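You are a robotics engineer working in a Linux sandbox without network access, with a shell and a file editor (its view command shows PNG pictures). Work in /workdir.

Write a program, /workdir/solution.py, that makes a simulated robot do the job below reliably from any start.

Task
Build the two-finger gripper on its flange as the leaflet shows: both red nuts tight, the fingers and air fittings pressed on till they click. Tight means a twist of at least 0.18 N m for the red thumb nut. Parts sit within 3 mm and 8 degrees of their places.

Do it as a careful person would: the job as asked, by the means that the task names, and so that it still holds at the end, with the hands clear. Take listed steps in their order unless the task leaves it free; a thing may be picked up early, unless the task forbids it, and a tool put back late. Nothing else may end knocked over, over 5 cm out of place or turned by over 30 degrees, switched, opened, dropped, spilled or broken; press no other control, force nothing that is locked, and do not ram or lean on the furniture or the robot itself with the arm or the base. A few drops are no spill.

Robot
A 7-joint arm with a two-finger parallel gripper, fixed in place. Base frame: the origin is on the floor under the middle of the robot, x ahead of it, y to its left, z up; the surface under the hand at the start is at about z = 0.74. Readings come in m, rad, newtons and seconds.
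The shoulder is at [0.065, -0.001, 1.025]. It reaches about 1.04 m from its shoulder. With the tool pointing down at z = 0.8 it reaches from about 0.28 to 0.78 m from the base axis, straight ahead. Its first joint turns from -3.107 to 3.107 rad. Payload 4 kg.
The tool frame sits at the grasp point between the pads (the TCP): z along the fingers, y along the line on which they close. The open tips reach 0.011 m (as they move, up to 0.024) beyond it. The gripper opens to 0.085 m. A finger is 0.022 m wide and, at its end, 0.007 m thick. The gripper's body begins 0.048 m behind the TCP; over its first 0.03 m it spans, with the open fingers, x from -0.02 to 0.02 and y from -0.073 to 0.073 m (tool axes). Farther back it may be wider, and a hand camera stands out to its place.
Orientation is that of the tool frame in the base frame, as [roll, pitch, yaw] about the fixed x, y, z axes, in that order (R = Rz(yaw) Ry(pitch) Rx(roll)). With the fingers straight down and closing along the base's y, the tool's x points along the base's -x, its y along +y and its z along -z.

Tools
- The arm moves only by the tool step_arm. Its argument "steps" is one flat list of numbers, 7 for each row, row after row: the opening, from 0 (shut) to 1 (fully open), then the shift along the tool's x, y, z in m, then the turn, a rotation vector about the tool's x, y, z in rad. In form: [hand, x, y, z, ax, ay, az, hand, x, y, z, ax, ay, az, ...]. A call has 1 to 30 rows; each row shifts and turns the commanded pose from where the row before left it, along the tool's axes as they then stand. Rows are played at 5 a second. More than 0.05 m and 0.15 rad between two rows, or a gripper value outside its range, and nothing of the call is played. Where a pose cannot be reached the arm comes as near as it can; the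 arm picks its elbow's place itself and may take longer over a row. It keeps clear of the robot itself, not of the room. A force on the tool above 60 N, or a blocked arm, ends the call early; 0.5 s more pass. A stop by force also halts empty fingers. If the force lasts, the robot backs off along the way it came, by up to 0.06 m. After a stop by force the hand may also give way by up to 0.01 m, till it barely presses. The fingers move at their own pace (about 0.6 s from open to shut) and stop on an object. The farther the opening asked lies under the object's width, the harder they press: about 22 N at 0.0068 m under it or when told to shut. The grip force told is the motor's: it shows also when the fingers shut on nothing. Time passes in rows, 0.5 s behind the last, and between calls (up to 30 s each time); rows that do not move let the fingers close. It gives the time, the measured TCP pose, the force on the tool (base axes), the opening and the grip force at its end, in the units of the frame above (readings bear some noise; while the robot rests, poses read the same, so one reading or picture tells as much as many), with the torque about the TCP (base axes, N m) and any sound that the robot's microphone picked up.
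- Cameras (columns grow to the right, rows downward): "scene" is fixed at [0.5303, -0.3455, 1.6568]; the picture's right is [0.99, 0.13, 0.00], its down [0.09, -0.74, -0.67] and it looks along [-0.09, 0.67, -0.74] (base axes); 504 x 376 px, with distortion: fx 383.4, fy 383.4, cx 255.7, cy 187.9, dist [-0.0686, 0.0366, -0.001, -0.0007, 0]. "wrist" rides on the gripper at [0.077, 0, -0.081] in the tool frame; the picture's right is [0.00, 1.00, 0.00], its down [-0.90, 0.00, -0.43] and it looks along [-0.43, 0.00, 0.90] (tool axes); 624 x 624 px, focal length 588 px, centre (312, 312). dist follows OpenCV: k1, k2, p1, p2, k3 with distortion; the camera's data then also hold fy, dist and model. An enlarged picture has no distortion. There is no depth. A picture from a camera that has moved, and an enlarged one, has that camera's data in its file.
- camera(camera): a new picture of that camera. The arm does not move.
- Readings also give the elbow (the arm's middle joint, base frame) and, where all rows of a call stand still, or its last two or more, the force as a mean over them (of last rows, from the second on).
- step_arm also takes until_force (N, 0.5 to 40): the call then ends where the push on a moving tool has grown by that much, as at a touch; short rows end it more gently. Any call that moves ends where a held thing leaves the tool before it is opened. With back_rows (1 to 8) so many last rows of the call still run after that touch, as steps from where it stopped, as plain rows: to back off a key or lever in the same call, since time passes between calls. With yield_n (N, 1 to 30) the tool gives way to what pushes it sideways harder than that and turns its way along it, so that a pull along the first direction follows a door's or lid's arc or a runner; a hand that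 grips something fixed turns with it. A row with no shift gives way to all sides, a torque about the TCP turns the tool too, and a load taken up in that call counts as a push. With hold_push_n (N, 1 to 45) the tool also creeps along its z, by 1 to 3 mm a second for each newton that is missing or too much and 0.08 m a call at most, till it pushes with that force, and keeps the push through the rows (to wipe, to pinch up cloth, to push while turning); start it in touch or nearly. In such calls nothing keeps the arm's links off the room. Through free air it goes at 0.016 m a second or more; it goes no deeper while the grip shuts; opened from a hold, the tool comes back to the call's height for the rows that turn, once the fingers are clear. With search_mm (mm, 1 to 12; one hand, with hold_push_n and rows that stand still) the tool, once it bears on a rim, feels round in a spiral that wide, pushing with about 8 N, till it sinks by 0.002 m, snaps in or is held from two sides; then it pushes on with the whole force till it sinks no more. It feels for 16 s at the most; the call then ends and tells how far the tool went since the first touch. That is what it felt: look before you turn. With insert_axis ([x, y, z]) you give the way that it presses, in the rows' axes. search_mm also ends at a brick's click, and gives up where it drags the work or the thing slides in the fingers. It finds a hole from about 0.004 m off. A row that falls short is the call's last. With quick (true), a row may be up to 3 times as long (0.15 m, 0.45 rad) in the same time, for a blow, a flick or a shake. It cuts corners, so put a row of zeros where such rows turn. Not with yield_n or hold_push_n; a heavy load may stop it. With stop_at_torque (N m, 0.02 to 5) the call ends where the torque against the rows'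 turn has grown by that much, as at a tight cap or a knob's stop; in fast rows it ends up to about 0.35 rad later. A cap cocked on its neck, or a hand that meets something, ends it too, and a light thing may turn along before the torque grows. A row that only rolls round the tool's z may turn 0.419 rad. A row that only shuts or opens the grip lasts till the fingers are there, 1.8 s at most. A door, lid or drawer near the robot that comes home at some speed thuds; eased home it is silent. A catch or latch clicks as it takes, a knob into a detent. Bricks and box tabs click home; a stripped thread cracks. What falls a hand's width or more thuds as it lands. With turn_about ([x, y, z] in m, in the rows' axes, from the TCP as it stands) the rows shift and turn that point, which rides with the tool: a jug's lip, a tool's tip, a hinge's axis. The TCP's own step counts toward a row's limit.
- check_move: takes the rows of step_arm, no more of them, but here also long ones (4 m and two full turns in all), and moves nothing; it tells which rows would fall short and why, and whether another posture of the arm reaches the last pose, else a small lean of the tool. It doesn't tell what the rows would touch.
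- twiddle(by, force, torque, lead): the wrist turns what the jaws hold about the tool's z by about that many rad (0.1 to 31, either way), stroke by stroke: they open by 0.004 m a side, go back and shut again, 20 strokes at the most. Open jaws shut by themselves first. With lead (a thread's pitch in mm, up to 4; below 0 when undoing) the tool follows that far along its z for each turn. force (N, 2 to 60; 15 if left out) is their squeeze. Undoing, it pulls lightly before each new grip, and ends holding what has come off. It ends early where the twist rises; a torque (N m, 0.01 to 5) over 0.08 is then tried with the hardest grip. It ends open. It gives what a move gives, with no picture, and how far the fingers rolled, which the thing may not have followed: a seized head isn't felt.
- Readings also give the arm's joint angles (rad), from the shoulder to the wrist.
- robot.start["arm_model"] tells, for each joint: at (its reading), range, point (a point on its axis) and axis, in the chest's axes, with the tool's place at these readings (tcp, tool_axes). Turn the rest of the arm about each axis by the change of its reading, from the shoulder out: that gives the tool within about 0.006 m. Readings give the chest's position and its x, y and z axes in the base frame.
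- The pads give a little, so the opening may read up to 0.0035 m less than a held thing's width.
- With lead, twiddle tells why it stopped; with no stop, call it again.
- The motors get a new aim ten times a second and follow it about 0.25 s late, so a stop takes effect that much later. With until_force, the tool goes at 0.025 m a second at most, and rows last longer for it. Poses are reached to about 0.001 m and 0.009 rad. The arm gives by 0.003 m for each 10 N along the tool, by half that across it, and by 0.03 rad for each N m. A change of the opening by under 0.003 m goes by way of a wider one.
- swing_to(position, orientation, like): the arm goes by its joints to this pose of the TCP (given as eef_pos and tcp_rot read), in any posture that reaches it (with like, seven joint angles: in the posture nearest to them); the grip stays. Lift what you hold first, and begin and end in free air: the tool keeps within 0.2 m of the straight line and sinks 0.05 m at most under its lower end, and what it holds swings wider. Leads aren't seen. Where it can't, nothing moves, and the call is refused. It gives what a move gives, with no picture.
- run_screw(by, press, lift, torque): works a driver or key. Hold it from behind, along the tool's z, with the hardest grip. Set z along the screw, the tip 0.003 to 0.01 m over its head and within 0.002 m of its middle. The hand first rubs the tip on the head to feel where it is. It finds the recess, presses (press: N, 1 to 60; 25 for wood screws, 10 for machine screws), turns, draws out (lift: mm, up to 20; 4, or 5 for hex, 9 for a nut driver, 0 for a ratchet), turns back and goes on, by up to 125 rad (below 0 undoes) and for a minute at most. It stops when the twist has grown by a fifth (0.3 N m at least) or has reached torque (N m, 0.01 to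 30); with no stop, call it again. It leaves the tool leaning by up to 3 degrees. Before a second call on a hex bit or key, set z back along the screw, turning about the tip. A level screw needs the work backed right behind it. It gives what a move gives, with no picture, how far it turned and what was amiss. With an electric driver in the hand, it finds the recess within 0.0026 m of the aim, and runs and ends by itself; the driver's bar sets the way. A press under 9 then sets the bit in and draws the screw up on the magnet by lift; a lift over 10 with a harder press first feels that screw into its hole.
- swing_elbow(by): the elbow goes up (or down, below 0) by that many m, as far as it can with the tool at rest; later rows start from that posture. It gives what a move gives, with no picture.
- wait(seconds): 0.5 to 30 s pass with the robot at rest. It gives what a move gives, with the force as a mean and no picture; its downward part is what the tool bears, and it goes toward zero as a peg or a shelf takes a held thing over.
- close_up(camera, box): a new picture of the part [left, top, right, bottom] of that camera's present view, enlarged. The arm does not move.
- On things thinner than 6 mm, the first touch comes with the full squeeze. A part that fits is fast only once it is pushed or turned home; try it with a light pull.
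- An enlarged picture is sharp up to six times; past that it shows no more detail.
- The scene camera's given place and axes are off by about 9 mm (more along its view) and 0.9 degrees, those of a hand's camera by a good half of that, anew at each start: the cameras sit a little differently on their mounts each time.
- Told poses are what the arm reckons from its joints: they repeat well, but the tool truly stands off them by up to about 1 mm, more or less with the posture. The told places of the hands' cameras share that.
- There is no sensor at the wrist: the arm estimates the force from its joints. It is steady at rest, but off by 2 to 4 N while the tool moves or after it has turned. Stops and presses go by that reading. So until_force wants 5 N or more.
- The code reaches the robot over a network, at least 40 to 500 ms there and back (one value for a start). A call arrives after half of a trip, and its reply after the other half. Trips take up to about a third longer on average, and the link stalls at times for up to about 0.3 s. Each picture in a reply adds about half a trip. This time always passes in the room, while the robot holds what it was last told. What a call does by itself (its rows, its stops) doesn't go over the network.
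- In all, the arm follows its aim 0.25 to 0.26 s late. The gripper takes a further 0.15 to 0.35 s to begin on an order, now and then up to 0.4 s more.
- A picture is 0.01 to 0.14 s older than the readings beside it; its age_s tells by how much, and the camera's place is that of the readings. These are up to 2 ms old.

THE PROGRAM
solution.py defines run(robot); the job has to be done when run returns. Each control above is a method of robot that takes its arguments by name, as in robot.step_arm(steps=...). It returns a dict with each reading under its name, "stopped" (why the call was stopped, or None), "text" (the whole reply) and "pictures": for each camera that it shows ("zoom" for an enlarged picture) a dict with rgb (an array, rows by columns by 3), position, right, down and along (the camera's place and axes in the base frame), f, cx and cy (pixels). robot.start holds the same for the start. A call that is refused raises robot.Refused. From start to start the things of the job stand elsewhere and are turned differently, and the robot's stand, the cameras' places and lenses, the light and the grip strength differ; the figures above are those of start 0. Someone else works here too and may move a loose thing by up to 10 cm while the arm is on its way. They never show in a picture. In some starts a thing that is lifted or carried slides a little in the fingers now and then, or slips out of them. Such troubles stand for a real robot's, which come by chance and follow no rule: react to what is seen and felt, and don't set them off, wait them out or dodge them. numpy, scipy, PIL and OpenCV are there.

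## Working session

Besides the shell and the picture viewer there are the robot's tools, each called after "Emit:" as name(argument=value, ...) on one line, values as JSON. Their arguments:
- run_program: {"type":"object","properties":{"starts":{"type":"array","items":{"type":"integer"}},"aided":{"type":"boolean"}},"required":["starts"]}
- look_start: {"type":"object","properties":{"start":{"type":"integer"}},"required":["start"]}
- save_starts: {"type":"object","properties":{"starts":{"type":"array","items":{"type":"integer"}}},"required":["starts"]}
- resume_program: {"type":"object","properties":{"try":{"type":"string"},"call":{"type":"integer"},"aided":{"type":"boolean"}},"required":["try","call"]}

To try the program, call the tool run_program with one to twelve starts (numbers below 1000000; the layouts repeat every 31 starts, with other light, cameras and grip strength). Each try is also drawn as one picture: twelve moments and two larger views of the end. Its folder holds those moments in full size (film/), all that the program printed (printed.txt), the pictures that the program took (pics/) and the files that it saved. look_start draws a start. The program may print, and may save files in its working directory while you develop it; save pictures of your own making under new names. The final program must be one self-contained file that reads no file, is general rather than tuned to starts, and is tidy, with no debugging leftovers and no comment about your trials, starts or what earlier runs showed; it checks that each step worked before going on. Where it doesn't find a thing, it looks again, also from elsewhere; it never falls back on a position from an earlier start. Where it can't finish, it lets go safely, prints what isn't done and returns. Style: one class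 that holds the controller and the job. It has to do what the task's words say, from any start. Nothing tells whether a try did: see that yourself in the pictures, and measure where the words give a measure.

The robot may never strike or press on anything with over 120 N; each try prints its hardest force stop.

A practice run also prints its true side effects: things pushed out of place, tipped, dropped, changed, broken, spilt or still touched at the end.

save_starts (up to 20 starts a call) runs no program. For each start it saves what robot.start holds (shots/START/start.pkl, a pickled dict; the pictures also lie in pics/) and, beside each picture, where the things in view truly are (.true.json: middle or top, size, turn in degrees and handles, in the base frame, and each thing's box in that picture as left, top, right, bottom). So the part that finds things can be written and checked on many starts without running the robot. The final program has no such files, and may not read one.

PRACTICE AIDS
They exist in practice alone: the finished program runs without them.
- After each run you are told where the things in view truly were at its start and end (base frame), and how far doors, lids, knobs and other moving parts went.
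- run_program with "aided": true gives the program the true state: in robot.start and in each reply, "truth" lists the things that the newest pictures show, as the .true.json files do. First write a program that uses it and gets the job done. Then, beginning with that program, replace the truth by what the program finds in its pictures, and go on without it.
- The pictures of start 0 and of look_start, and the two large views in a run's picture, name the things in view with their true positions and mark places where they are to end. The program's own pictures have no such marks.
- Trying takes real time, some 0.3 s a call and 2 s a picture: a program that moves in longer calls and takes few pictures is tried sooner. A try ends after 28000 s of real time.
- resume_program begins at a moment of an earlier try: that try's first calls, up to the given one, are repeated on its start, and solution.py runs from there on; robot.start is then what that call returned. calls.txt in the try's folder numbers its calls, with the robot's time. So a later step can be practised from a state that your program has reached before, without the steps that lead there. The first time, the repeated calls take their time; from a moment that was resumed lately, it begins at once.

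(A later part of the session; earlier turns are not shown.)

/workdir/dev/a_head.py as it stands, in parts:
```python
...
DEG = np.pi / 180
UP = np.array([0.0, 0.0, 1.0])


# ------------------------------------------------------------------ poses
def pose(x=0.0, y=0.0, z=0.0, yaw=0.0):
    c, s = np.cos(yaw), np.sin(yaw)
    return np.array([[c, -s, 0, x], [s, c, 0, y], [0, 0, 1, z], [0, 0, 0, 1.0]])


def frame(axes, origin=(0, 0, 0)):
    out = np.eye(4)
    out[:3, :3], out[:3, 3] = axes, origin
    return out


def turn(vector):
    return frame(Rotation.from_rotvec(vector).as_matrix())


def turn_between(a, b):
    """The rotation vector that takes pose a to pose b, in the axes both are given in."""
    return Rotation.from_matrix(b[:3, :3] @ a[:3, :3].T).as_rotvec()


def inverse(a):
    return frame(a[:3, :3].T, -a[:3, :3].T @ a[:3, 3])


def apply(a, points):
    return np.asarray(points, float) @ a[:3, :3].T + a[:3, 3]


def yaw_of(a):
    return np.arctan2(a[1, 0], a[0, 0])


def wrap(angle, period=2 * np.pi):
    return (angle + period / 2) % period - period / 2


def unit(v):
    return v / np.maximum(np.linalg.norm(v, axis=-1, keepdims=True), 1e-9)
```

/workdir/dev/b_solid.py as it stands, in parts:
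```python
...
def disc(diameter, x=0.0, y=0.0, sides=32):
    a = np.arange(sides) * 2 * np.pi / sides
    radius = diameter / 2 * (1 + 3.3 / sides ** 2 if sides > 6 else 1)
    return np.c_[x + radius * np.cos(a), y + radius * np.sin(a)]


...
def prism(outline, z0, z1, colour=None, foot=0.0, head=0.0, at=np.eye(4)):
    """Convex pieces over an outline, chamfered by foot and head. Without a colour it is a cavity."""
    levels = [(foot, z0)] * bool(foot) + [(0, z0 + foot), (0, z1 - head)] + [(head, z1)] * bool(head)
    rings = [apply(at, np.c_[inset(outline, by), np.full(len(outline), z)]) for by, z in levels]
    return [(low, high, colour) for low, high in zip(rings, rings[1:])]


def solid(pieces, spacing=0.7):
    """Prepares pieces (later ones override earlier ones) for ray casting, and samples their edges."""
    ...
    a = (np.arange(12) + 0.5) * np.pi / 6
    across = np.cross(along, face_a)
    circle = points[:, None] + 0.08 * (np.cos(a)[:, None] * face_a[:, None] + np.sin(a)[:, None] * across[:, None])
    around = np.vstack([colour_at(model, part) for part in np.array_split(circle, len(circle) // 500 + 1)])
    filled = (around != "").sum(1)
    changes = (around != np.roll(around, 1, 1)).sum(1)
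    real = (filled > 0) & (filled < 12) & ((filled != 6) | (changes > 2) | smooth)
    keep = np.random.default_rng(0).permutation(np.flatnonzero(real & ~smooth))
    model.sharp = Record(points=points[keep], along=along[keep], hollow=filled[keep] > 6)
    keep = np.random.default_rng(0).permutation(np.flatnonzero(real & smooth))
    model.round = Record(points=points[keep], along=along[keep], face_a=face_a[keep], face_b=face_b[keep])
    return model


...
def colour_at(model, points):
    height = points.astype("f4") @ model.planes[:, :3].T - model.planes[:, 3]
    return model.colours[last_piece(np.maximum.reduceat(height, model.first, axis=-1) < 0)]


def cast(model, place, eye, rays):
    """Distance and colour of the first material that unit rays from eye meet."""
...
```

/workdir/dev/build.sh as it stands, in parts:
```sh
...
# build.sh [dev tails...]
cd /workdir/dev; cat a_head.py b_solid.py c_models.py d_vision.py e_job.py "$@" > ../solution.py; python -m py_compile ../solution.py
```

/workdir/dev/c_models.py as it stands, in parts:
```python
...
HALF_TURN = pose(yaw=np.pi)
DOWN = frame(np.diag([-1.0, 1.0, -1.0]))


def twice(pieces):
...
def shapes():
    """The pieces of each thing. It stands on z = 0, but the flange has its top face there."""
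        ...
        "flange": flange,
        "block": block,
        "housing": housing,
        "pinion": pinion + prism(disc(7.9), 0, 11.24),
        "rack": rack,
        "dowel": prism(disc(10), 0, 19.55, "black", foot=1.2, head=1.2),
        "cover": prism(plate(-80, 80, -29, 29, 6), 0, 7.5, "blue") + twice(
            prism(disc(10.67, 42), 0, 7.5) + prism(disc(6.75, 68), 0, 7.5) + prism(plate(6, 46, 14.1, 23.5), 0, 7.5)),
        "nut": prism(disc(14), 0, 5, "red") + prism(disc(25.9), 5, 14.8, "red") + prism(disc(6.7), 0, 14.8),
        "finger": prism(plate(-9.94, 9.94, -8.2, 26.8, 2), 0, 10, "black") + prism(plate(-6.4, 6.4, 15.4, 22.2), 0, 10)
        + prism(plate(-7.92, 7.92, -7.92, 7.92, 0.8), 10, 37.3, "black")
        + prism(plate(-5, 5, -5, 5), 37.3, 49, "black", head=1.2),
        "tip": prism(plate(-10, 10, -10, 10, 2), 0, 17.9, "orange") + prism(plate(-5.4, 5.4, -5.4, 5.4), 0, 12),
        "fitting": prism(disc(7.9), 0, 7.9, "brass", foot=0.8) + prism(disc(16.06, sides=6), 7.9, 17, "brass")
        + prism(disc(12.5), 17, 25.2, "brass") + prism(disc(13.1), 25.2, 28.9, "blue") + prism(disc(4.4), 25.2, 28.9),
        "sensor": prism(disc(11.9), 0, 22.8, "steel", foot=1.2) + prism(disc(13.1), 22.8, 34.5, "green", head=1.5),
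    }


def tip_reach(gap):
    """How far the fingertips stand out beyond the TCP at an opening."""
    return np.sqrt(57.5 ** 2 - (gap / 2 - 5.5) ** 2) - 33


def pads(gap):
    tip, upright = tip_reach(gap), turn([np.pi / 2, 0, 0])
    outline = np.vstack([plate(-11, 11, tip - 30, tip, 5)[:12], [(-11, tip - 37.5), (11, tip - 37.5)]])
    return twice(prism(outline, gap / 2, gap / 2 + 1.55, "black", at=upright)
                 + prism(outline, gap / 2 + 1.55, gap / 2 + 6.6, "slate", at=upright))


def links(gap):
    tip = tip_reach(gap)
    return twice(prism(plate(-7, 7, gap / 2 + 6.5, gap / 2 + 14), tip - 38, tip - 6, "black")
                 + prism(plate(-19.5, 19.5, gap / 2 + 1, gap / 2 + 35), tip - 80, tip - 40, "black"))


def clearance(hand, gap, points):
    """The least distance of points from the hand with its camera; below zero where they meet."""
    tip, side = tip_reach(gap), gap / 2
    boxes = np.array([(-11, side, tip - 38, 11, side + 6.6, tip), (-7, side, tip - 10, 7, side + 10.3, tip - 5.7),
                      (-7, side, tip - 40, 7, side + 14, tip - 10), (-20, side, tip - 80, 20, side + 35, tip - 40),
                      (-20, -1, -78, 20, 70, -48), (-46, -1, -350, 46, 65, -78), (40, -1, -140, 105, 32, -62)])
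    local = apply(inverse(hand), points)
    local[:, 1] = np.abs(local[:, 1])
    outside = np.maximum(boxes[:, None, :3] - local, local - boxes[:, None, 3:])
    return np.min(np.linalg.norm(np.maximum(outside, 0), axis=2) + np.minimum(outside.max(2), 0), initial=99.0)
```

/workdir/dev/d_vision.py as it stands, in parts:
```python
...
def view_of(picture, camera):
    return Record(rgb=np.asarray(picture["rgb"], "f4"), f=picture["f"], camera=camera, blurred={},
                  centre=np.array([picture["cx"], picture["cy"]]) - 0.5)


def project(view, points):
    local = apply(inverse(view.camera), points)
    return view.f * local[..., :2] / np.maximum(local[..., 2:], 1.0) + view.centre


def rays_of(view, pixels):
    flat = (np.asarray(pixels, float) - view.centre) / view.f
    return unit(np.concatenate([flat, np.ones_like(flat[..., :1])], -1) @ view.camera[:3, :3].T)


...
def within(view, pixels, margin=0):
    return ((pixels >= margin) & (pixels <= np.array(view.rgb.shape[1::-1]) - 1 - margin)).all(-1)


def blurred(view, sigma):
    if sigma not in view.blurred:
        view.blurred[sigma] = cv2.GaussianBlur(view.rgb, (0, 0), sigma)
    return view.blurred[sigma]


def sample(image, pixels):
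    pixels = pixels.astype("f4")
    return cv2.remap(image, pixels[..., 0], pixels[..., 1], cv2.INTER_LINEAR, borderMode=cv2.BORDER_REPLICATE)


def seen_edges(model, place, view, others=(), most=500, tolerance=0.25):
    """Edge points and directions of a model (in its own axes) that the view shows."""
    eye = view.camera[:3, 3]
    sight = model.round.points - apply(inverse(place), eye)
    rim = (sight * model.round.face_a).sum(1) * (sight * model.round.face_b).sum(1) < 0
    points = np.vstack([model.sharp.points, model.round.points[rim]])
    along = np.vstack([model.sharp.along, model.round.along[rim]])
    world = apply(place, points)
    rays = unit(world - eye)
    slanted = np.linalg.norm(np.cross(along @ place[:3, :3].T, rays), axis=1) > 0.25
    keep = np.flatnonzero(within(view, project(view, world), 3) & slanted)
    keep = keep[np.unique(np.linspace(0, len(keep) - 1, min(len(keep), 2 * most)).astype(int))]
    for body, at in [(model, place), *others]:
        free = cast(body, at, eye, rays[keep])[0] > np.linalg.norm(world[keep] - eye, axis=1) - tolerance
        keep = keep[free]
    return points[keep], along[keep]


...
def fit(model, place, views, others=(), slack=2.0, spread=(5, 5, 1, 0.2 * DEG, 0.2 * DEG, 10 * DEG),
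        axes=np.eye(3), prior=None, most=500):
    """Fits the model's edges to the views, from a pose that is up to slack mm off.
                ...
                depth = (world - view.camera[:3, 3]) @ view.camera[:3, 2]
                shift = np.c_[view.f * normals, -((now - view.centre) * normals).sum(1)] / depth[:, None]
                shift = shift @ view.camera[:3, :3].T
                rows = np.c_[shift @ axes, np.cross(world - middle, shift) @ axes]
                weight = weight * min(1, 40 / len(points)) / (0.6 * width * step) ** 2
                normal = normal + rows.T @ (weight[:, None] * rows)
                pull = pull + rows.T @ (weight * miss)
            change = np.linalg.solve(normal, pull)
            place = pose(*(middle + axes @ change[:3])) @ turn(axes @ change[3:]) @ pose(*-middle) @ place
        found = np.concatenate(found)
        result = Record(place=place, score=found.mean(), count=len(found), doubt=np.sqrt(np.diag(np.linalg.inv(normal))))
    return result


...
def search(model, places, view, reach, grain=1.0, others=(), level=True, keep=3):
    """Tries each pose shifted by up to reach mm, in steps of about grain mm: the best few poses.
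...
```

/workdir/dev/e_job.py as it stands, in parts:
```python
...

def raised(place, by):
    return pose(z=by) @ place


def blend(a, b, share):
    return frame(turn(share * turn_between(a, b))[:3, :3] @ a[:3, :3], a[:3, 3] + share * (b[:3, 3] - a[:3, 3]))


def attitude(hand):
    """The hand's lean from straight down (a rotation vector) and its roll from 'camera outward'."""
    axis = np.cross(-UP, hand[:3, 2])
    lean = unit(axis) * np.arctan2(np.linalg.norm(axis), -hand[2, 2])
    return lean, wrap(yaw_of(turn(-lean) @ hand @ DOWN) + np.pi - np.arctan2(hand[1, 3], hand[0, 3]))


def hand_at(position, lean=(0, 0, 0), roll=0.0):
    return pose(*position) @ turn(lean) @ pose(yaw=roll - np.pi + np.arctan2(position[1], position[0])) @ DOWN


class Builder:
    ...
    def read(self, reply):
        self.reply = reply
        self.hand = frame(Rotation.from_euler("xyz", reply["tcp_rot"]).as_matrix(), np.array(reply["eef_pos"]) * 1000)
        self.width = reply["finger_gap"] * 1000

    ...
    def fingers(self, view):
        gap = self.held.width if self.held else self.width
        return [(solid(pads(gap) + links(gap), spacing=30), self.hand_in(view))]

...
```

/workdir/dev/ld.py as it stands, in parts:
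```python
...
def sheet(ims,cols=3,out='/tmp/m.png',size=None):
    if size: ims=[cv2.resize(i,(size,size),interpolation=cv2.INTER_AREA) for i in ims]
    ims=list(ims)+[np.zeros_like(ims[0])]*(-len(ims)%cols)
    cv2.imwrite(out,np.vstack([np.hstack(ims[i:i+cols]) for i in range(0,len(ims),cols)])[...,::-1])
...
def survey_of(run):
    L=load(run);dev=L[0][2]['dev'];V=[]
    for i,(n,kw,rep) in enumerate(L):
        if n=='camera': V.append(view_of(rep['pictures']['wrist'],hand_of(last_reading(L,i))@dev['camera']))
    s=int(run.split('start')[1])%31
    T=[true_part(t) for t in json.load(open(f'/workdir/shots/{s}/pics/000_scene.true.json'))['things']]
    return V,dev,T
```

```bash
cd /workdir/dev; python - <<'E'
s=open('c_models.py').read()
s=s.replace('prism(disc(25.9), 5, 14.8, "red")','prism(disc(25.45), 5, 14.8, "red")')
s=s.replace('prism(disc(11.9), 0, 22.8, "steel", foot=1.2) + prism(disc(13.1), 22.8, 34.5, "green", head=1.5)','prism(disc(12), 0, 22, "steel", foot=1.5) + prism(disc(13), 22, 34, "green", head=1.5)')
s=s.replace('"wood"','"brass"').replace('"pale"','"steel"').replace('"slate"','"grey"')
open('c_models.py','w').write(s)
E
cat > d2_find.py <<'E'


# ---------------------------------------------------------- finding things

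TABLE = 740.0
HUES = {"red": (-20, 11), "orange": (11, 29), "brass": (29, 62), "green": (85, 175), "blue": (195, 245)}
CELL = 2.0


def round_brush(size):
    return cv2.getStructuringElement(cv2.MORPH_ELLIPSE, (int(size) | 1, int(size) | 1))


def shades(view):
    """Masks of each colour, with the table as white, and of all that has sharp edges (busy)."""
    if "shades" not in view.blurred:
        image, soft = blurred(view, 1.2), blurred(view, 3.0)
        pixels = image[::4, ::4].reshape(-1, 3)
        white = np.median(pixels[pixels.min(1) > 0.7 * np.percentile(pixels.min(1), 90)], 0)
        hue, saturation, value = cv2.split(cv2.cvtColor(image / white, cv2.COLOR_RGB2HSV))
        hue, vivid = (hue + 60) % 360 - 60, (saturation > 0.22) & (value > 0.3)
        masks = {name: vivid & (low <= hue) & (hue < high) for name, (low, high) in HUES.items()}
        masks.update(black=~vivid & (value < 0.38), steel=~vivid & (value > 0.33), grey=~vivid & (value < 0.7))
        sharp = (np.abs(image - soft).max(2) > 2.5 + 0.012 * soft.max(2)).astype("u1")
        masks["busy"] = cv2.morphologyEx(cv2.dilate(sharp, round_brush(3)), cv2.MORPH_CLOSE, round_brush(27)) > 0
        view.blurred["shades"] = masks
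    return view.blurred["shades"]


def lookup(mask, pixels):
    column, row = np.moveaxis(np.clip(pixels + 0.5, 0, np.array(mask.shape[::-1]) - 1).astype(int), -1, 0)
    return mask[row, column]


def shows(view, points, margin=0):
    pixels = project(view, points)
    return within(view, pixels, margin) & ~lookup(view.hidden, pixels)


def chart(views, base):
    """A map of the table round the flange: for each cell, the share of the views with each shade there."""
    x, y = np.mgrid[-540:640:CELL, -320:380:CELL]
    cells = apply(base, np.stack([x, y, np.full_like(x, TABLE + 10 - base[2, 3])], -1))
    seen, sums = np.zeros(x.shape), {}
    for view in views:
        pixels, shown = project(view, cells), shows(view, cells)
        masks = dict(shades(view))
        plain = cv2.erode(masks["steel"].astype("u1"), round_brush(13)) > 0
        masks["steel"] = plain & masks["busy"]
        seen += shown
        for name, mask in masks.items():
            sums[name] = sums.get(name, 0) + (shown & lookup(mask, pixels))
    return Record(cells=cells, seen=seen, base=base,
                  shares={name: (total / np.maximum(seen, 1)).astype("f4") for name, total in sums.items()})


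def footprints(table, things, margin):
    """The cells of the chart that lie within margin of the things."""
    mask = np.zeros(table.seen.shape, "u1")
    for model, place in things:
        corners = (apply(inverse(table.base) @ place, model.hull)[:, 1::-1] + [320, 540]) / CELL
        cv2.fillConvexPoly(mask, cv2.convexHull(np.round(corners).astype("i4")), 1)
    return cv2.dilate(mask, round_brush(2 * margin / CELL)) > 0


def colour_match(model, place, view, others=()):
    """How well the view has the model's colours inside its outline, and has them not just outside."""
    corners, eye = project(view, apply(place, model.hull)), view.camera[:3, 3]
    low, high = corners.min(0), corners.max(0)
    pixels = np.stack(np.meshgrid(*np.linspace(low - (high - low) / 6, high + (high - low) / 6, 36).T), -1)
    rays = rays_of(view, pixels).reshape(-1, 3)
    distance, colour = (a.reshape(36, 36) for a in cast(model, place, eye, rays))
    usable = within(view, pixels) & ~lookup(view.hidden, pixels)
    for body, at in others:
        usable &= cast(body, at, eye, rays)[0].reshape(36, 36) >= np.minimum(distance, 1e6) - 1
    inside = ndimage.binary_erosion(colour != "") & usable
    outside = ~ndimage.binary_dilation(colour != "", iterations=2) & usable
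    right, spilt = np.zeros((2, 36, 36), bool)
    for name in set(colour[inside]):
        there = lookup(shades(view)[name], pixels)
        right |= there & (colour == name)
        spilt |= there & (name != "steel")
    return (right & inside).sum() / max(inside.sum(), 1) * (1 - (spilt & outside).sum() / max(outside.sum(), 1))


def resting_poses(model, period):
    """The ways in which a part can lie on z = 0, with its middle over the origin. The first is upright."""
    inner = model.middle + np.random.default_rng(0).uniform(-1, 1, (6000, 3)) * np.ptp(model.hull, axis=0) / 2
    weight = inner[colour_at(model, inner) != ""].mean(0)
    faces = ConvexHull(model.hull).equations
    heights = -faces[:, :3] @ weight - faces[:, 3]
    feet = weight + heights[:, None] * faces[:, :3]
    steady = ((feet @ faces[:, :3].T + faces[:, 3]).max(1) < 0.02)
    poses, downs = [], []
    for down in [-UP, *faces[steady, :3][np.argsort(heights[steady])]]:
        if all((apply(pose(yaw=k * DEG), down) @ np.transpose(downs) < 0.95).all() for k in range(0, 360, period) if downs):
            lying = frame(Rotation.align_vectors([-UP], [down])[0].as_matrix())
            poses.append(pose(*-apply(lying, model.middle)[:2], -apply(lying, model.hull)[:, 2].min()) @ lying)
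            downs.append(down)
    return poses


def is_upright(place):
    return place[2, 2] > 0.97


def settle_in(model, places, views, others, reach, spin):
    """The best fit, by edges and colours, of a thing that lies within reach of one of the poses."""
    middle = apply(places[0], model.middle)
    views = sorted((v for v in views if shows(v, middle)), key=lambda v: np.linalg.norm(
        project(v, middle) - v.centre) + 600 * (1 - shows(v, apply(places[0], model.hull)).mean()))[:3]
    best = Record(place=places[0], score=0.0)
    for place in search(model, places, views[0], reach, max(1, model.radius / 30), others) if views else []:
        result = fit(model, place, views, others, slack=max(2, model.radius / 12), most=150,
                     spread=(4, 4, 1, 0.2 * DEG, 0.2 * DEG, spin * DEG))
        result.score *= np.mean([colour_match(model, result.place, view, others) for view in views])
        best = max(best, result, key=lambda r: r.score)
    return best


def candidates(model, colour, period, rests, table, views, known, tries):
    """Fits the model, lying in any of the ways in rests, at the likeliest spots of the chart."""
    share = table.shares[colour] * ~footprints(table, known, 5)
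    size = model.radius / 3 / CELL
    heat = cv2.GaussianBlur(share, (0, 0), size) - 0.9 * cv2.GaussianBlur(share, (0, 0), 2.5 * size)
    peaks = (heat == ndimage.maximum_filter(heat, int(4 * size) | 1)) & (heat > 0.02)
    for x, y, _ in table.cells[peaks][np.argsort(-heat[peaks])][:tries]:
        step = 6 if model.radius > 50 else 10
        places = [pose(x, y, TABLE, yaw * DEG) @ rest for rest in rests
                  for yaw in range(0, period if abs(rest[2, 2]) > 0.97 else 360, step)]
        yield settle_in(model, places, views, (), 10 + model.radius / 3, 6)
E
cat > t9.py <<'E'
exec(open('/workdir/dev/ld.py').read());exec(open('/workdir/dev/d2_find.py').read())
import time
M={n:solid(p) for n,p in shapes().items()}
K={'block':('brass',180,1),'housing':('steel',360,1),'cover':('blue',180,1),'nut':('red',10,2),'tip':('orange',90,2),'pinion':('brass',30,1),'sensor':('green',10,1),'fitting':('blue',60,2),'finger':('black',360,2),'dowel':('black',10,2),'rack':('steel',360,2)}
R={n:resting_poses(M[n],K[n][1]) for n in K}
if len(sys.argv)<3: print({n:[np.round(-r[2,:3],1).tolist() for r in R[n]] for n in R})
for run in sys.argv[1:]:
    V,dev,T=survey_of(run);t=time.time()
    F=solid(pads(85)+links(85),30)
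    px=np.stack(np.meshgrid(np.arange(0,624,4),np.arange(0,624,4)),-1).reshape(-1,2)
    occ=np.isfinite(cast(F,V[0].camera@inverse(dev['camera']),V[0].camera[:3,3],rays_of(V[0],px))[0]).reshape(156,156).astype('u1')
    for v in V: v.hidden=cv2.dilate(cv2.resize(occ,(624,624)),round_brush(25))>0
    r=settle_in(M['flange'],[dev['rough']@pose(yaw=a*DEG) for a in range(-6,7,2)],V,(),30,3);base=r.place
    print(run,'flange',round(r.score,2),base[:3,3],yaw_of(base)/DEG,end=' ')
    table=chart(V,base);known=[(M['flange'],base)];print('t',round(time.time()-t,1))
    for n,(col,period,count) in K.items():
        t=time.time();C=list(candidates(M[n],col,period,R[n][:1],table,V,known,count+5));out='';took=[]
        for i in np.argsort([-c.score for c in C]):
            c=C[i];mid=apply(c.place,M[n].middle)
            if any(np.linalg.norm(mid-a)<M[n].radius for a in took): continue
            tr=[p for p in T if p.name==n];e=min([(np.linalg.norm((apply(p.place,M[n].middle)-mid)[:2]),wrap(yaw_of(c.place)-yaw_of(p.place),period*DEG)/DEG) for p in tr],default=(0,0))
            if len(took)<count: known.append((M[n],c.place));out+=f' [{i}] {c.score:.2f} e{e[0]:.1f}/{e[1]:.0f}'+('!!!' if e[0]>4 or abs(e[1])>8 else '')
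            elif len(took)==count: out+=f' | false [{i}] {c.score:.2f}'
            took.append(mid)
        print(f'   {n:8}{out}  t{time.time()-t:.1f}')
E
OMP_NUM_THREADS=1 python t9.py 015_start0
```

```text
{'block': [[-0.0, -0.0, -1.0], [0.0, -0.0, 1.0], [-0.0, -1.0, -0.0], [1.0, -0.0, -0.0]], 'housing': [[-0.0, -0.0, -1.0], [0.0, -0.0, 1.0], [-0.0, 1.0, -0.0], [-0.0, -1.0, -0.0], [1.0, -0.0, -0.0], [-1.0, -0.0, -0.0]], 'cover': [[-0.0, -0.0, -1.0], [0.0, -0.0, 1.0], [-0.0, -1.0, -0.0], [1.0, -0.0, -0.0]], 'nut': [[-0.0, -0.0, -1.0], [0.0, -0.0, 1.0], [0.6, -0.3, -0.8], [0.9, -0.5, -0.0]], 'tip': [[-0.0, -0.0, -1.0], [0.0, -0.0, 1.0], [1.0, -0.0, -0.0], [0.7, 0.7, -0.0]], 'pinion': [[-0.0, -0.0, -1.0], [0.0, -0.0, 1.0], [0.7, 0.7, 0.0]], 'sensor': [[-0.0, -0.0, -1.0], [1.0, 0.3, -0.0], [0.0, -0.0, 1.0]], 'fitting': [[-0.0, -0.0, -1.0], [0.9, -0.5, -0.0], [0.0, -0.0, 1.0]], 'finger': [[-0.0, -0.0, -1.0], [1.0, -0.0, 0.1], [-1.0, -0.0, 0.1], [-0.0, -1.0, 0.0], [-0.0, 0.9, 0.5], [0.4, 0.8, 0.5], [0.0, -0.0, 1.0]], 'dowel': [[-0.0, -0.0, -1.0], [0.8, 0.6, -0.0], [0.0, -0.0, 1.0]], 'rack': [[-0.0, -0.0, -1.0], [-0.0, 1.0, -0.0], [-0.0, -1.0, -0.0], [-0.4, -0.0, 0.9], [1.0, -0.0, -0.0], [0.7, -0.0, 0.7], [-1.0, -0.0, -0.0]]}
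015_start0 flange 0.92 [506.41 365.01 756.26] -45.02932388921265 t 1.1
   block    [0] 0.84 e0.0/0 | false [2] 0.06  t0.5
   housing  [0] 0.89 e1.0/-0 | false [2] 0.35  t1.1
   cover    [0] 0.99 e0.9/-1 | false [1] 0.13  t0.6
   nut      [0] 0.94 e0.8/3 [1] 0.94 e0.7/-1 | false [2] 0.52  t1.1
   tip      [0] 1.00 e0.8/0 [1] 0.98 e0.6/0 | false [2] 0.17  t0.6
   pinion   [1] 0.92 e0.2/0 | false [0] 0.28  t0.6
   sensor   [1] 0.87 e1.2/-1 | false [0] 0.45  t0.1
   fitting  [0] 0.33 e476.1/-12!!! [1] 0.15 e556.5/22!!! | false [6] 0.14  t0.2
   finger   [2] 0.88 e0.6/-0 [1] 0.85 e0.6/-1 | false [5] 0.49  t0.7
   dowel    [1] 0.81 e1.3/0 [2] 0.78 e0.3/3 | false [4] 0.29  t0.1
   rack     [4] 0.92 e1.2/0 [6] 0.71 e376.1/-156!!! | false [3] 0.55  t0.6
```

```bash
cd /workdir/dev; cat >> t9.py <<'E'
    S=table.shares;im=np.stack([S['busy']*0.5+0.5*S['red']+.5*S['brass']+.5*S['orange'],S['busy']*0.3+0.6*S['steel']+.3*S['brass'],0.3*S['busy']+0.7*S['blue']+0.4*S['black']],-1)
    im[table.seen==0]=0.15;IMS=globals().get('IMS',[])+[(np.clip(im,0,1)*255).astype('u1').transpose(1,0,2)[::-1]]
sheet(IMS,3)
E
OMP_NUM_THREADS=1 python t9.py 015_start{0,2,3,4,5,6}
```

```text
015_start0 flange 0.92 [506.41 365.01 756.26] -45.02932388921265 t 1.1
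   block    [0] 0.84 e0.0/0 | false [2] 0.06  t0.5
   housing  [0] 0.89 e1.0/-0 | false [2] 0.35  t1.2
   cover    [0] 0.99 e0.9/-1 | false [1] 0.13  t0.6
   nut      [0] 0.94 e0.8/3 [1] 0.94 e0.7/-1 | false [2] 0.52  t1.1
   tip      [0] 1.00 e0.8/0 [1] 0.98 e0.6/0 | false [2] 0.17  t0.7
   pinion   [1] 0.92 e0.2/0 | false [0] 0.28  t0.6
   sensor   [1] 0.87 e1.2/-1 | false [0] 0.45  t0.1
   fitting  [0] 0.33 e476.1/-12!!! [1] 0.15 e556.5/22!!! | false [6] 0.14  t0.2
   finger   [2] 0.88 e0.6/-0 [1] 0.85 e0.6/-1 | false [5] 0.49  t0.7
   dowel    [1] 0.81 e1.3/0 [2] 0.78 e0.3/3 | false [4] 0.29  t0.1
   rack     [4] 0.92 e1.2/0 [6] 0.71 e376.1/-156!!! | false [3] 0.55  t0.6
015_start2 flange 0.95 [401.   330.2  756.39] -45.044730401138835 t 1.0
   block    [0] 0.82 e0.0/0 | false [2] 0.04  t0.5
   housing  [0] 0.92 e0.6/-0 | false [2] 0.33  t1.1
   cover    [0] 0.98 e0.8/-0 | false [1] 0.19  t0.6
   nut      [0] 0.98 e0.7/4 [1] 0.97 e0.9/-1 | false [3] 0.07  t0.8
   tip      [0] 0.99 e0.3/-0 [1] 0.99 e0.8/-0 | false [3] 0.09  t0.2
   pinion   [2] 0.94 e0.4/0 | false [0] 0.20  t1.0
   sensor   [1] 0.89 e0.3/2 | false [0] 0.47  t0.3
   fitting  [0] 0.32 e602.5/27!!! [5] 0.22 e225.9/-28!!! | false [3] 0.16  t0.2
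   finger   [0] 0.88 e1.0/0 [2] 0.84 e0.4/-0 | false [1] 0.41  t0.7
   dowel    [0] 0.77 e0.2/3 [2] 0.74 e0.4/-4 | false [1] 0.26  t0.1
   rack     [4] 0.87 e0.8/0 [0] 0.58 e203.3/2!!! | false [1] 0.57  t0.6
015_start3 flange 0.95 [507.96 366.05 756.38] -45.09419227359882 t 1.0
   block    [0] 0.92 e0.0/0 | false [1] 0.02  t0.3
   housing  [0] 0.92 e1.2/-0 | false [1] 0.32  t1.0
   cover    [0] 0.94 e0.7/0 | false [1] 0.15  t0.6
   nut      [1] 0.94 e1.4/-3 [2] 0.94 e0.2/3 | false [0] 0.15  t0.6
   tip      [1] 1.00 e1.4/-1 [0] 0.98 e0.4/-1 | false [3] 0.19  t0.6
   pinion   [2] 0.93 e0.6/-0 | false [1] 0.25  t1.0
   sensor   [1] 0.87 e0.4/-0 | false [0] 0.39  t0.1
   fitting  [0] 0.31 e536.6/-1!!! [1] 0.15 e658.6/1!!! | false [2] 0.14  t0.2
   finger   [1] 0.84 e0.7/0 [2] 0.81 e1.6/1 | false [4] 0.38  t0.5
   dowel    [2] 0.79 e0.7/4 [1] 0.74 e1.1/5 | false [4] 0.36  t0.1
   rack     [4] 0.91 e1.5/-1 [3] 0.55 e285.1/-103!!! | false [0] 0.54  t0.8
015_start4 flange 0.91 [616.97  50.25 755.89] -90.0302910094341 t 1.0
   block    [0] 0.85 e0.0/0 | false [2] 0.05  t0.5
   housing  [0] 0.90 e0.3/0 | false [2] 0.30  t1.2
   cover    [0] 0.97 e0.2/0 | false [1] 0.16  t0.6
   nut      [1] 0.99 e0.6/2 [0] 0.86 e0.3/-1 | false [3] 0.10  t0.8
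   tip      [0] 1.00 e0.4/-1 [1] 1.00 e0.5/0 | false [2] 0.10  t0.4
   pinion   [2] 0.93 e0.6/-0 | false [0] 0.28  t0.6
   sensor   [1] 0.89 e0.3/-1 | false [2] 0.21  t0.3
   fitting  [0] 0.33 e572.5/16!!! [6] 0.16 e707.4/-24!!! | false [1] 0.14  t0.2
   finger   [0] 0.85 e0.4/-0 [1] 0.83 e0.4/-0 | false [3] 0.42  t0.8
   dowel    [0] 0.85 e0.3/0 [1] 0.76 e0.6/-1 | false [3] 0.31  t0.3
   rack     [6] 0.93 e0.4/-0 [4] 0.91 e0.9/-1 | false [1] 0.46  t0.7
015_start5 flange 0.92 [471.62 330.35 756.37] -45.062924851070946 t 1.0
   block    [0] 0.96 e0.0/0 | false [1] 0.02  t0.3
   housing  [0] 0.98 e0.1/0 | false [3] 0.40  t1.3
   cover    [0] 0.98 e0.4/1 | false [1] 0.16  t0.6
   nut      [0] 0.98 e0.6/3 [1] 0.97 e0.2/0 | false [2] 0.19  t1.0
   tip      [1] 1.00 e0.7/0 [0] 1.00 e0.4/-0 | false [2] 0.15  t0.6
   pinion   [3] 0.92 e0.4/1 | false [0] 0.29  t0.6
   sensor   [1] 0.91 e0.5/1 | false [0] 0.22  t0.1
   fitting  [0] 0.33 e412.9/1!!! [1] 0.12 e526.9/12!!! | false [2] 0.10  t0.2
   finger   [0] 0.90 e0.5/1 [1] 0.87 e0.5/-1 | false [5] 0.15  t0.8
   dowel    [2] 0.79 e0.7/-5 [4] 0.79 e0.6/1 | false [0] 0.49  t0.1
   rack     [5] 0.95 e0.3/-0 [6] 0.89 e0.6/0 | false [4] 0.59  t0.6
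015_start6 flange 0.92 [365.52 365.06 756.24] -45.04449577463701 t 1.0
   block    [0] 0.94 e0.0/0 | false [2] 0.03  t0.4
   housing  [0] 0.92 e0.8/0 | false [3] 0.38  t1.3
   cover    [0] 0.97 e0.7/0 | false [1] 0.15  t0.5
   nut      [3] 0.93 e0.8/-4 [0] 0.87 e1.0/-3 | false [1] 0.22  t0.8
   tip      [1] 1.00 e0.9/0 [0] 0.99 e0.3/-0 | false [3] 0.16  t0.6
   pinion   [1] 0.92 e0.7/-0 | false [5] 0.19  t1.0
   sensor   [1] 0.86 e0.5/-4 | false [0] 0.52  t0.1
   fitting  [0] 0.32 e646.4/22!!! [2] 0.31 e414.0/2!!! | false [1] 0.11  t0.2
   finger   [2] 0.88 e1.0/-0 [1] 0.84 e0.7/0 | false [3] 0.21  t0.5
   dowel    [3] 0.77 e0.7/-2 [4] 0.73 e0.4/-0 | false [1] 0.54  t0.1
   rack     [0] 0.88 e1.3/-1 [5] 0.86 e0.5/-0 | false [2] 0.74  t0.6
```

View /tmp/m.png

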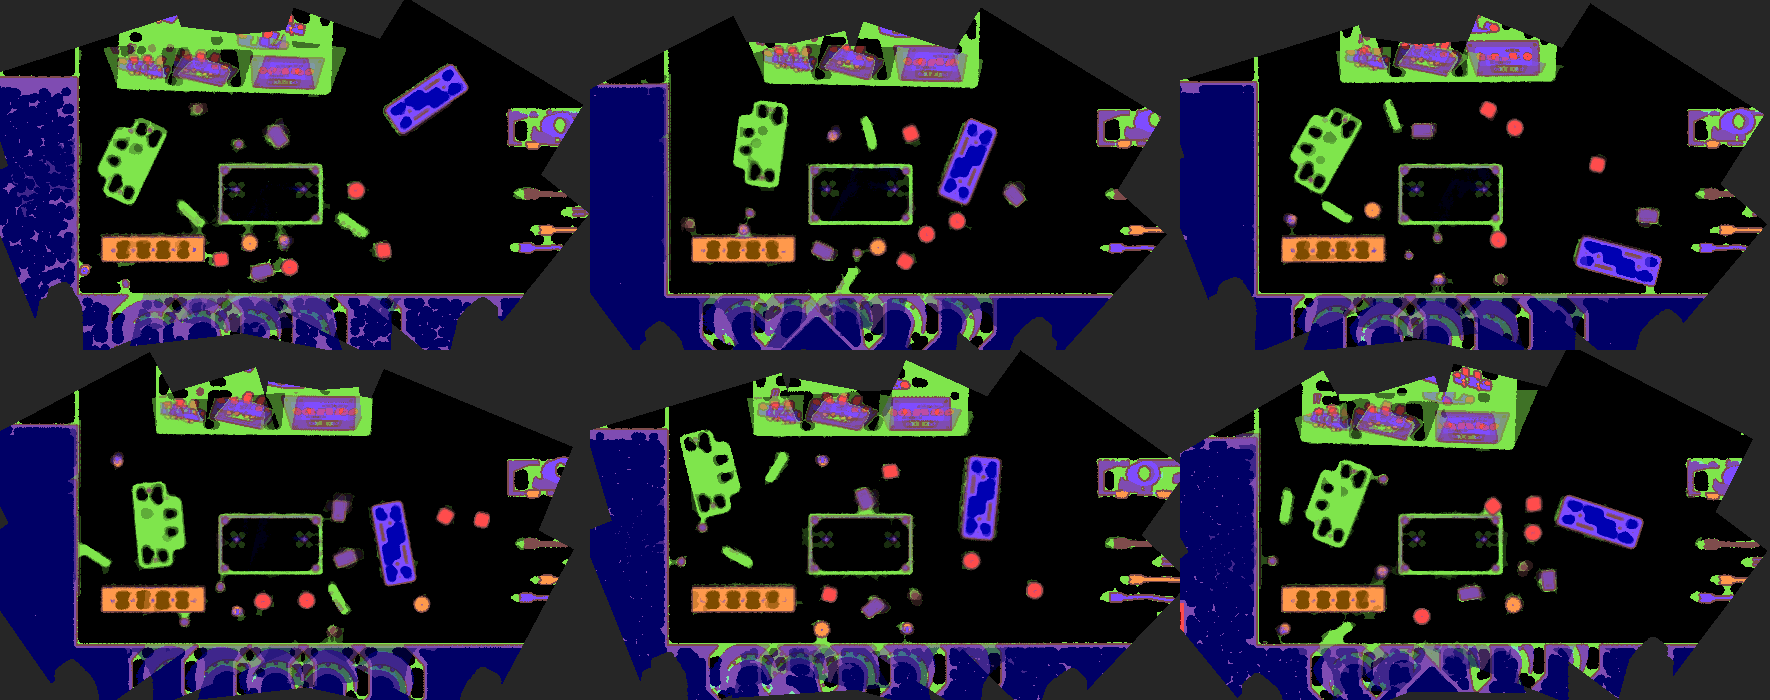

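```bash
cd /workdir/dev; cp e_job.py e_job_old.py; python - <<'E'
s=open('b_solid.py').read()
s=s.replace('''face_a=face_a[keep], face_b=face_b[keep])
    return model''','''face_a=face_a[keep], face_b=face_b[keep])
    model.dots = np.vstack([model.sharp.points[::4], model.round.points[::12]])
    return model''')
s=s.replace('''    model.sharp = Record(points=points[keep], along=along[keep], hollow=filled[keep] > 6)''','''    model.sharp = Record(points=points[keep], along=along[keep])''')
open('b_solid.py','w').write(s)

s=open('a_head.py').read()
s=s.replace('''UP = np.array([0.0, 0.0, 1.0])
''','''UP = np.array([0.0, 0.0, 1.0])
TABLE = 740.0
''')
s=s.replace('''1e-9)
''','''1e-9)


def raised(place, by):
    return pose(z=by) @ place


def blend(a, b, share):
    return frame(turn(share * turn_between(a, b))[:3, :3] @ a[:3, :3], a[:3, 3] + share * (b[:3, 3] - a[:3, 3]))


def turned_about(place, point, vector):
    return pose(*point) @ turn(vector) @ pose(*-np.asarray(point)) @ place


def azimuth(point):
    return np.arctan2(point[1], point[0])
''')
open('a_head.py','w').write(s)

s=open('c_models.py').read()
i=s.find('def clearance')
s=s[:i]+'''def hand_boxes(gap):
    """Boxes (low and high corner, in the tool's axes) round the fingers, the palm, the wrist and the camera."""
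    tip, side = tip_reach(gap), gap / 2
    finger = np.array([(-11, side, tip - 38, 11, side + 6.6, tip), (-7, side, tip - 10, 7, side + 10.3, tip - 5.7),
                       (-7, side, tip - 40, 7, side + 14, tip - 10), (-20, side, tip - 80, 20, side + 35, tip - 40)])
    return np.vstack([finger, finger[:, [0, 4, 2, 3, 1, 5]] * [1, -1, 1, 1, -1, 1], (-20, -70, -78, 20, 70, -48),
                      (-46, -65, -350, 46, 65, -78), (40, -32, -140, 105, 32, -62)])


def clearance(hand, boxes, points):
    """The least distance (up to 15) of the points from the boxes of the hand; below zero where they meet."""
    local, least = apply(inverse(hand), points), 15.0
    local = local[((local > boxes[:, :3].min(0) - 15) & (local < boxes[:, 3:].max(0) + 15)).all(1)]
    for box in boxes:
        outside = np.maximum(box[:3] - local, local - box[3:]).max(1)
        least = min(least, outside.min(initial=least))
    return least


def lowest(hand, gap):
    """The heights of the lowest point of the pads and of the rest of the hand."""
    tip, boxes = tip_reach(gap), hand_boxes(gap)[-3:].reshape(-1, 2, 3)
    corners = [(x, y, tip - 5) for x in (-6, 6) for y in (-gap / 2 - 3, gap / 2 + 3)]
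    return apply(hand, corners)[:, 2].min() - 5, hand[2, 3] + (boxes * hand[2, :3]).min(1).sum(1).min()


def attitude(hand):
    """The hand's lean from straight down (a rotation vector) and its roll from 'camera outward'."""
    lean = unit(np.cross(-UP, hand[:3, 2])) * np.arccos(np.clip(-hand[2, 2], -1, 1))
    return lean, wrap(yaw_of(turn(-lean) @ hand @ DOWN) + np.pi - azimuth(hand[:3, 3]) - 20 * DEG) + 20 * DEG


def hand_at(position, lean=(0, 0, 0), roll=0.0):
    return pose(*position) @ turn(lean) @ pose(yaw=roll - np.pi + azimuth(position)) @ DOWN


def leaning_out(position, angle):
    return hand_at(position, angle * np.cross(unit(np.r_[position[:2], 0]), UP))


def strain(hand):
    """Zero where the arm takes the pose with ease; it grows past the limits of its reach and its wrist."""
    wrist = apply(hand, (0, 0, -310))
    stretch, roll = np.linalg.norm(wrist - SHOULDER), attitude(hand)[1] / DEG
    bend = np.arccos(unit(wrist - SHOULDER) @ hand[:3, 2]) - np.arccos(
        np.clip((stretch ** 2 + 314 ** 2 - 421 ** 2) / (2 * stretch * 314), -1, 1))
    return max(0, stretch - 726, 290 - np.hypot(*wrist[:2]), roll - 175, -135 - roll, bend / DEG - 105)


def path_between(start, goal, stride):
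    """Poses on the straight line to the goal, a row apart, rolling the way that the wrist allows."""
    (lean0, roll0), (lean1, roll1) = attitude(start), attitude(goal)
    if np.linalg.norm(turn_between(start, goal)) < 0.5:
        roll1 = roll0 + wrap(roll1 - roll0)
    shift = goal[:3, 3] - start[:3, 3]
    count = max(1, int(np.ceil(np.linalg.norm(shift) / stride - 1e-6)), int(abs(roll1 - roll0) / 0.15))
    while True:
        path = [hand_at(start[:3, 3] + t * shift, lean0 + t * (lean1 - lean0), roll0 + t * (roll1 - roll0))
                for t in np.linspace(0, 1, count + 1)]
        if all(np.linalg.norm(turn_between(a, b)) < 0.14 for a, b in zip(path, path[1:])):
            return path[1:]
        count += 1
'''
s=s.replace('''DOWN = frame(np.diag([-1.0, 1.0, -1.0]))
''','''DOWN = frame(np.diag([-1.0, 1.0, -1.0]))
SHOULDER = np.array([60.0, 0.0, 1025.0])
''')
open('c_models.py','w').write(s)

s=open('d_vision.py').read()
s=s.replace('camera=camera, blurred={},\n','camera=camera, cache={}, fingers=[],\n').replace('view.blurred','view.cache')
s=s.replace('for body, at in [(model, place), *others]:','for body, at in [(model, place), *view.fingers, *others]:')
s=s.replace('place = pose(*(middle + axes @ change[:3])) @ turn(axes @ change[3:]) @ pose(*-middle) @ place','place = pose(*axes @ change[:3]) @ turned_about(place, middle, axes @ change[3:])')
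open('d_vision.py','w').write(s)
E
cat > d2_find.py <<'E'


# ---------------------------------------------------------- finding things

HUES = {"red": (-20, 11), "orange": (11, 29), "brass": (29, 62), "green": (85, 175), "blue": (195, 245)}
CELL = 2.0
CHART_CORNER = np.array([-540.0, -320.0])


def brush(size):
    return cv2.getStructuringElement(cv2.MORPH_ELLIPSE, (int(size) | 1, int(size) | 1))


def morph(mask, how, size):
    return cv2.morphologyEx(mask.astype("u1"), how, brush(size)) > 0


def shades(view):
    """Masks of each colour, with the table as white, of what has sharp edges (busy) and of the fingers."""
    if "shades" not in view.cache:
        image, soft = blurred(view, 1.2), blurred(view, 3.0)
        pixels = image[::4, ::4].reshape(-1, 3)
        white = np.median(pixels[pixels.min(1) > 0.7 * np.percentile(pixels.min(1), 90)], 0)
        hue, saturation, value = cv2.split(cv2.cvtColor(image / white, cv2.COLOR_RGB2HSV))
        hue, vivid = (hue + 60) % 360 - 60, (saturation > 0.22) & (value > 0.3)
        masks = {name: vivid & (low <= hue) & (hue < high) for name, (low, high) in HUES.items()}
        masks.update(black=~vivid & (value < 0.38), steel=~vivid & (value > 0.33), grey=~vivid & (value < 0.7))
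        sharp = np.abs(image - soft).max(2) > 2.5 + 0.012 * soft.max(2)
        masks["busy"] = morph(morph(sharp, cv2.MORPH_DILATE, 3), cv2.MORPH_CLOSE, 27)
        coarse = np.stack(np.meshgrid(np.arange(0, hue.shape[1], 4), np.arange(0, hue.shape[0], 4)), -1)
        hit = np.zeros(coarse.shape[:2], bool)
        for body, at in view.fingers:
            hit |= cast(body, at, view.camera[:3, 3], rays_of(view, coarse).reshape(-1, 3))[1].reshape(hit.shape) != ""
        masks["fingers"] = cv2.resize(morph(hit, cv2.MORPH_DILATE, 7).astype("u1"), hue.shape[::-1]) > 0
        view.cache["shades"] = masks
    return view.cache["shades"]


def lookup(mask, pixels):
    column, row = np.moveaxis(np.clip(pixels + 0.5, 0, np.array(mask.shape[::-1]) - 1).astype(int), -1, 0)
    return mask[row, column]


def shows(view, points):
    pixels = project(view, points)
    return within(view, pixels) & ~lookup(shades(view)["fingers"], pixels)


def spot_flange(view):
    """Where a dark oblong of the flange's size lies on light ground: how clearly, and its rough pose."""
    x, y = np.mgrid[-400:1000:4.0, -900:900:4.0]
    pixels = project(view, np.stack([x, y, np.full_like(x, TABLE + 16)], -1))
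    grey, shown = sample(view.rgb, pixels).mean(2), within(view, pixels)
    light = np.where(shown, np.clip(4 * grey / np.percentile(grey[shown], 85) - 2, 0, 1), 0.5).astype("f4")
    u, v = np.mgrid[-35:36, -35:36] * 4.0
    found = []
    for yaw in np.arange(0, 180, 4) * DEG:
        outside = np.maximum(np.abs(u * np.cos(yaw) + v * np.sin(yaw)) - 100, np.abs(v * np.cos(yaw) - u * np.sin(yaw)) - 56)
        inner, ring = outside < -4, (outside > 10) & (outside < 30)
        contrast = cv2.filter2D(light, -1, ring / ring.sum() - inner / inner.sum())
        found.append((contrast.max(), x.flat[contrast.argmax()], y.flat[contrast.argmax()], yaw))
    contrast, x, y, yaw = max(found)
    faces_robot = np.sin(azimuth((x, y)) - yaw) > 0
    return contrast, pose(x, y, TABLE + 16, yaw if faces_robot else yaw - np.pi) @ pose(y=10)


def chart(views, base):
    """A map of the table round the flange: for each cell, the share of the views with each shade there."""
    x, y = np.mgrid[CHART_CORNER[0]:640:CELL, CHART_CORNER[1]:380:CELL]
    cells = apply(base, np.stack([x, y, np.full_like(x, TABLE + 10 - base[2, 3])], -1))
    seen, sums = np.zeros(x.shape), {}
    for view in views:
        pixels, shown, masks = project(view, cells), shows(view, cells), dict(shades(view))
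        masks["steel"] = morph(masks["steel"], cv2.MORPH_ERODE, 13) & masks["busy"]
        seen += shown
        for name, mask in masks.items():
            sums[name] = sums.get(name, 0) + (shown & lookup(mask, pixels))
    return Record(cells=cells, seen=seen > 0, base=base, behind=y > 0,
                  shares={name: (total / np.maximum(seen, 1)).astype("f4") for name, total in sums.items()})


def footprints(table, things, margin):
    """The cells of the chart that lie within margin of the things."""
    mask = np.zeros(table.seen.shape, "u1")
    for model, place in things:
        corners = (apply(inverse(table.base) @ place, model.hull)[:, :2] - CHART_CORNER) / CELL
        cv2.fillConvexPoly(mask, cv2.convexHull(np.round(corners[:, ::-1]).astype("i4")), 1)
    return morph(mask, cv2.MORPH_DILATE, 2 * margin / CELL)


def taken(table, known):
    """The cells where something other than bare table or a known thing shows."""
    return ((table.shares["busy"] > 0.4) | (table.shares["black"] > 0.5)) & ~footprints(table, known, 12)


def bulky(table, known):
    """The cells of unknown things that are bigger than any part, and of the floor."""
    return morph(morph(taken(table, known), cv2.MORPH_CLOSE, 14 / CELL), cv2.MORPH_OPEN, 50 / CELL)


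def furniture(table, known):
    """Points on the bulky things behind the work: the leaflet, which leans back, and the valves."""
    floor = morph(morph(table.shares["black"] > 0.5, cv2.MORPH_OPEN, 70 / CELL), cv2.MORPH_DILATE, 20 / CELL)
    labels, count = ndimage.label(morph(bulky(table, known) & table.behind & ~floor, cv2.MORPH_OPEN, 40 / CELL))
    points = [np.zeros((0, 3))]
    for label in range(1, count + 1):
        rows, columns = np.nonzero(labels == label)
        if np.ptp(rows) * CELL > 300:
            x = np.unique(rows)[20:-20]
            foot = np.polyfit(x, [columns[rows == r].min() for r in x], 1)
            x, z = (a.ravel() for a in np.mgrid[rows.min():rows.max():4, 0:270:8.0])
            corner = np.c_[x, np.polyval(foot, x) + z * np.tan(30 * DEG) / CELL] * CELL + CHART_CORNER
            points.append(apply(table.base, np.c_[corner, z + TABLE - table.base[2, 3]]))
        else:
            points += [table.cells[rows[::8], columns[::8]] + z * UP for z in range(0, 120, 20)]
    return np.vstack(points)


def colour_match(model, place, view, others=()):
    """How well the view has the model's colours inside its outline, and has them not just outside."""
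    corners, eye = project(view, apply(place, model.hull)), view.camera[:3, 3]
    low, high = corners.min(0), corners.max(0)
    pixels = np.stack(np.meshgrid(*np.linspace(low - (high - low) / 6, high + (high - low) / 6, 36).T), -1)
    rays = rays_of(view, pixels).reshape(-1, 3)
    distance, colour = (a.reshape(36, 36) for a in cast(model, place, eye, rays))
    usable = within(view, pixels) & ~lookup(shades(view)["fingers"], pixels)
    for body, at in others:
        usable &= cast(body, at, eye, rays)[0].reshape(36, 36) >= np.minimum(distance, 1e6) - 1
    inside = ndimage.binary_erosion(colour != "") & usable
    outside = ~ndimage.binary_dilation(colour != "", iterations=2) & usable
    right, spilt = np.zeros((2, 36, 36), bool)
    for name in set(colour[inside]):
        there = lookup(shades(view)[name], pixels)
        right |= there & (colour == name)
        spilt |= there & (name != "steel")
    return (right & inside).sum() / max(inside.sum(), 1) * (1 - (spilt & outside).sum() / max(outside.sum(), 1))


def resting_poses(model, period):
    """The ways in which a part can lie on z = 0, with its middle over the origin. The first is upright."""
    inner = model.middle + np.random.default_rng(0).uniform(-1, 1, (6000, 3)) * np.ptp(model.hull, axis=0) / 2
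    weight = inner[colour_at(model, inner) != ""].mean(0)
    faces = ConvexHull(model.hull).equations
    heights = -faces[:, :3] @ weight - faces[:, 3]
    feet = weight + heights[:, None] * faces[:, :3]
    steady = (feet @ faces[:, :3].T + faces[:, 3]).max(1) < 0.02
    poses, downs = [], np.zeros((0, 3))
    for down in [-UP, *faces[steady, :3][np.argsort(heights[steady])]]:
        if all((downs @ apply(pose(yaw=yaw * DEG), down) < 0.95).all() for yaw in range(0, 360, period)):
            lying = frame(Rotation.align_vectors([-UP], [down])[0].as_matrix())
            poses.append(pose(*-apply(lying, model.middle)[:2], -apply(lying, model.hull)[:, 2].min()) @ lying)
            downs = np.vstack([downs, down])
    return poses


def recognise(model, places, views, reach, others=()):
    """The best fit, by edges and colours, of a thing that lies within reach of one of the poses."""
    middle, corners = apply(places[0], model.middle), apply(places[0], model.hull)
    views = sorted((view for view in views if shows(view, middle)), key=lambda view: np.linalg.norm(
        project(view, middle) - view.centre) - 600 * shows(view, corners).mean())[:3]
    best = Record(place=places[0], score=0.0)
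    for place in search(model, places, views[0], reach, max(1, model.radius / 30), others) if views else []:
        result = fit(model, place, views, others, slack=max(2, model.radius / 12), most=150,
                     spread=(4, 4, 1, 0.2 * DEG, 0.2 * DEG, 6 * DEG))
        result.score *= np.mean([colour_match(model, result.place, view, others) for view in views])
        best = max(best, result, key=lambda r: r.score)
    return best


def likely_spots(table, colours, radius, known):
    """The points of the chart, best first, where a patch of the colours and about the radius lies."""
    share = sum(table.shares[name] for name in colours) * ~footprints(table, known, 5)
    size = radius / 3 / CELL
    heat = cv2.GaussianBlur(share, (0, 0), size) - 0.9 * cv2.GaussianBlur(share, (0, 0), 2.5 * size)
    peaks = (heat == ndimage.maximum_filter(heat, int(4 * size) | 1)) & (heat > 0.02)
    if radius < 50:
        heat = heat * np.where(morph(bulky(table, known), cv2.MORPH_DILATE, 10 / CELL), 0.1, 1)
    return table.cells[peaks][np.argsort(-heat[peaks])]
E
```

```text
(no output)
```

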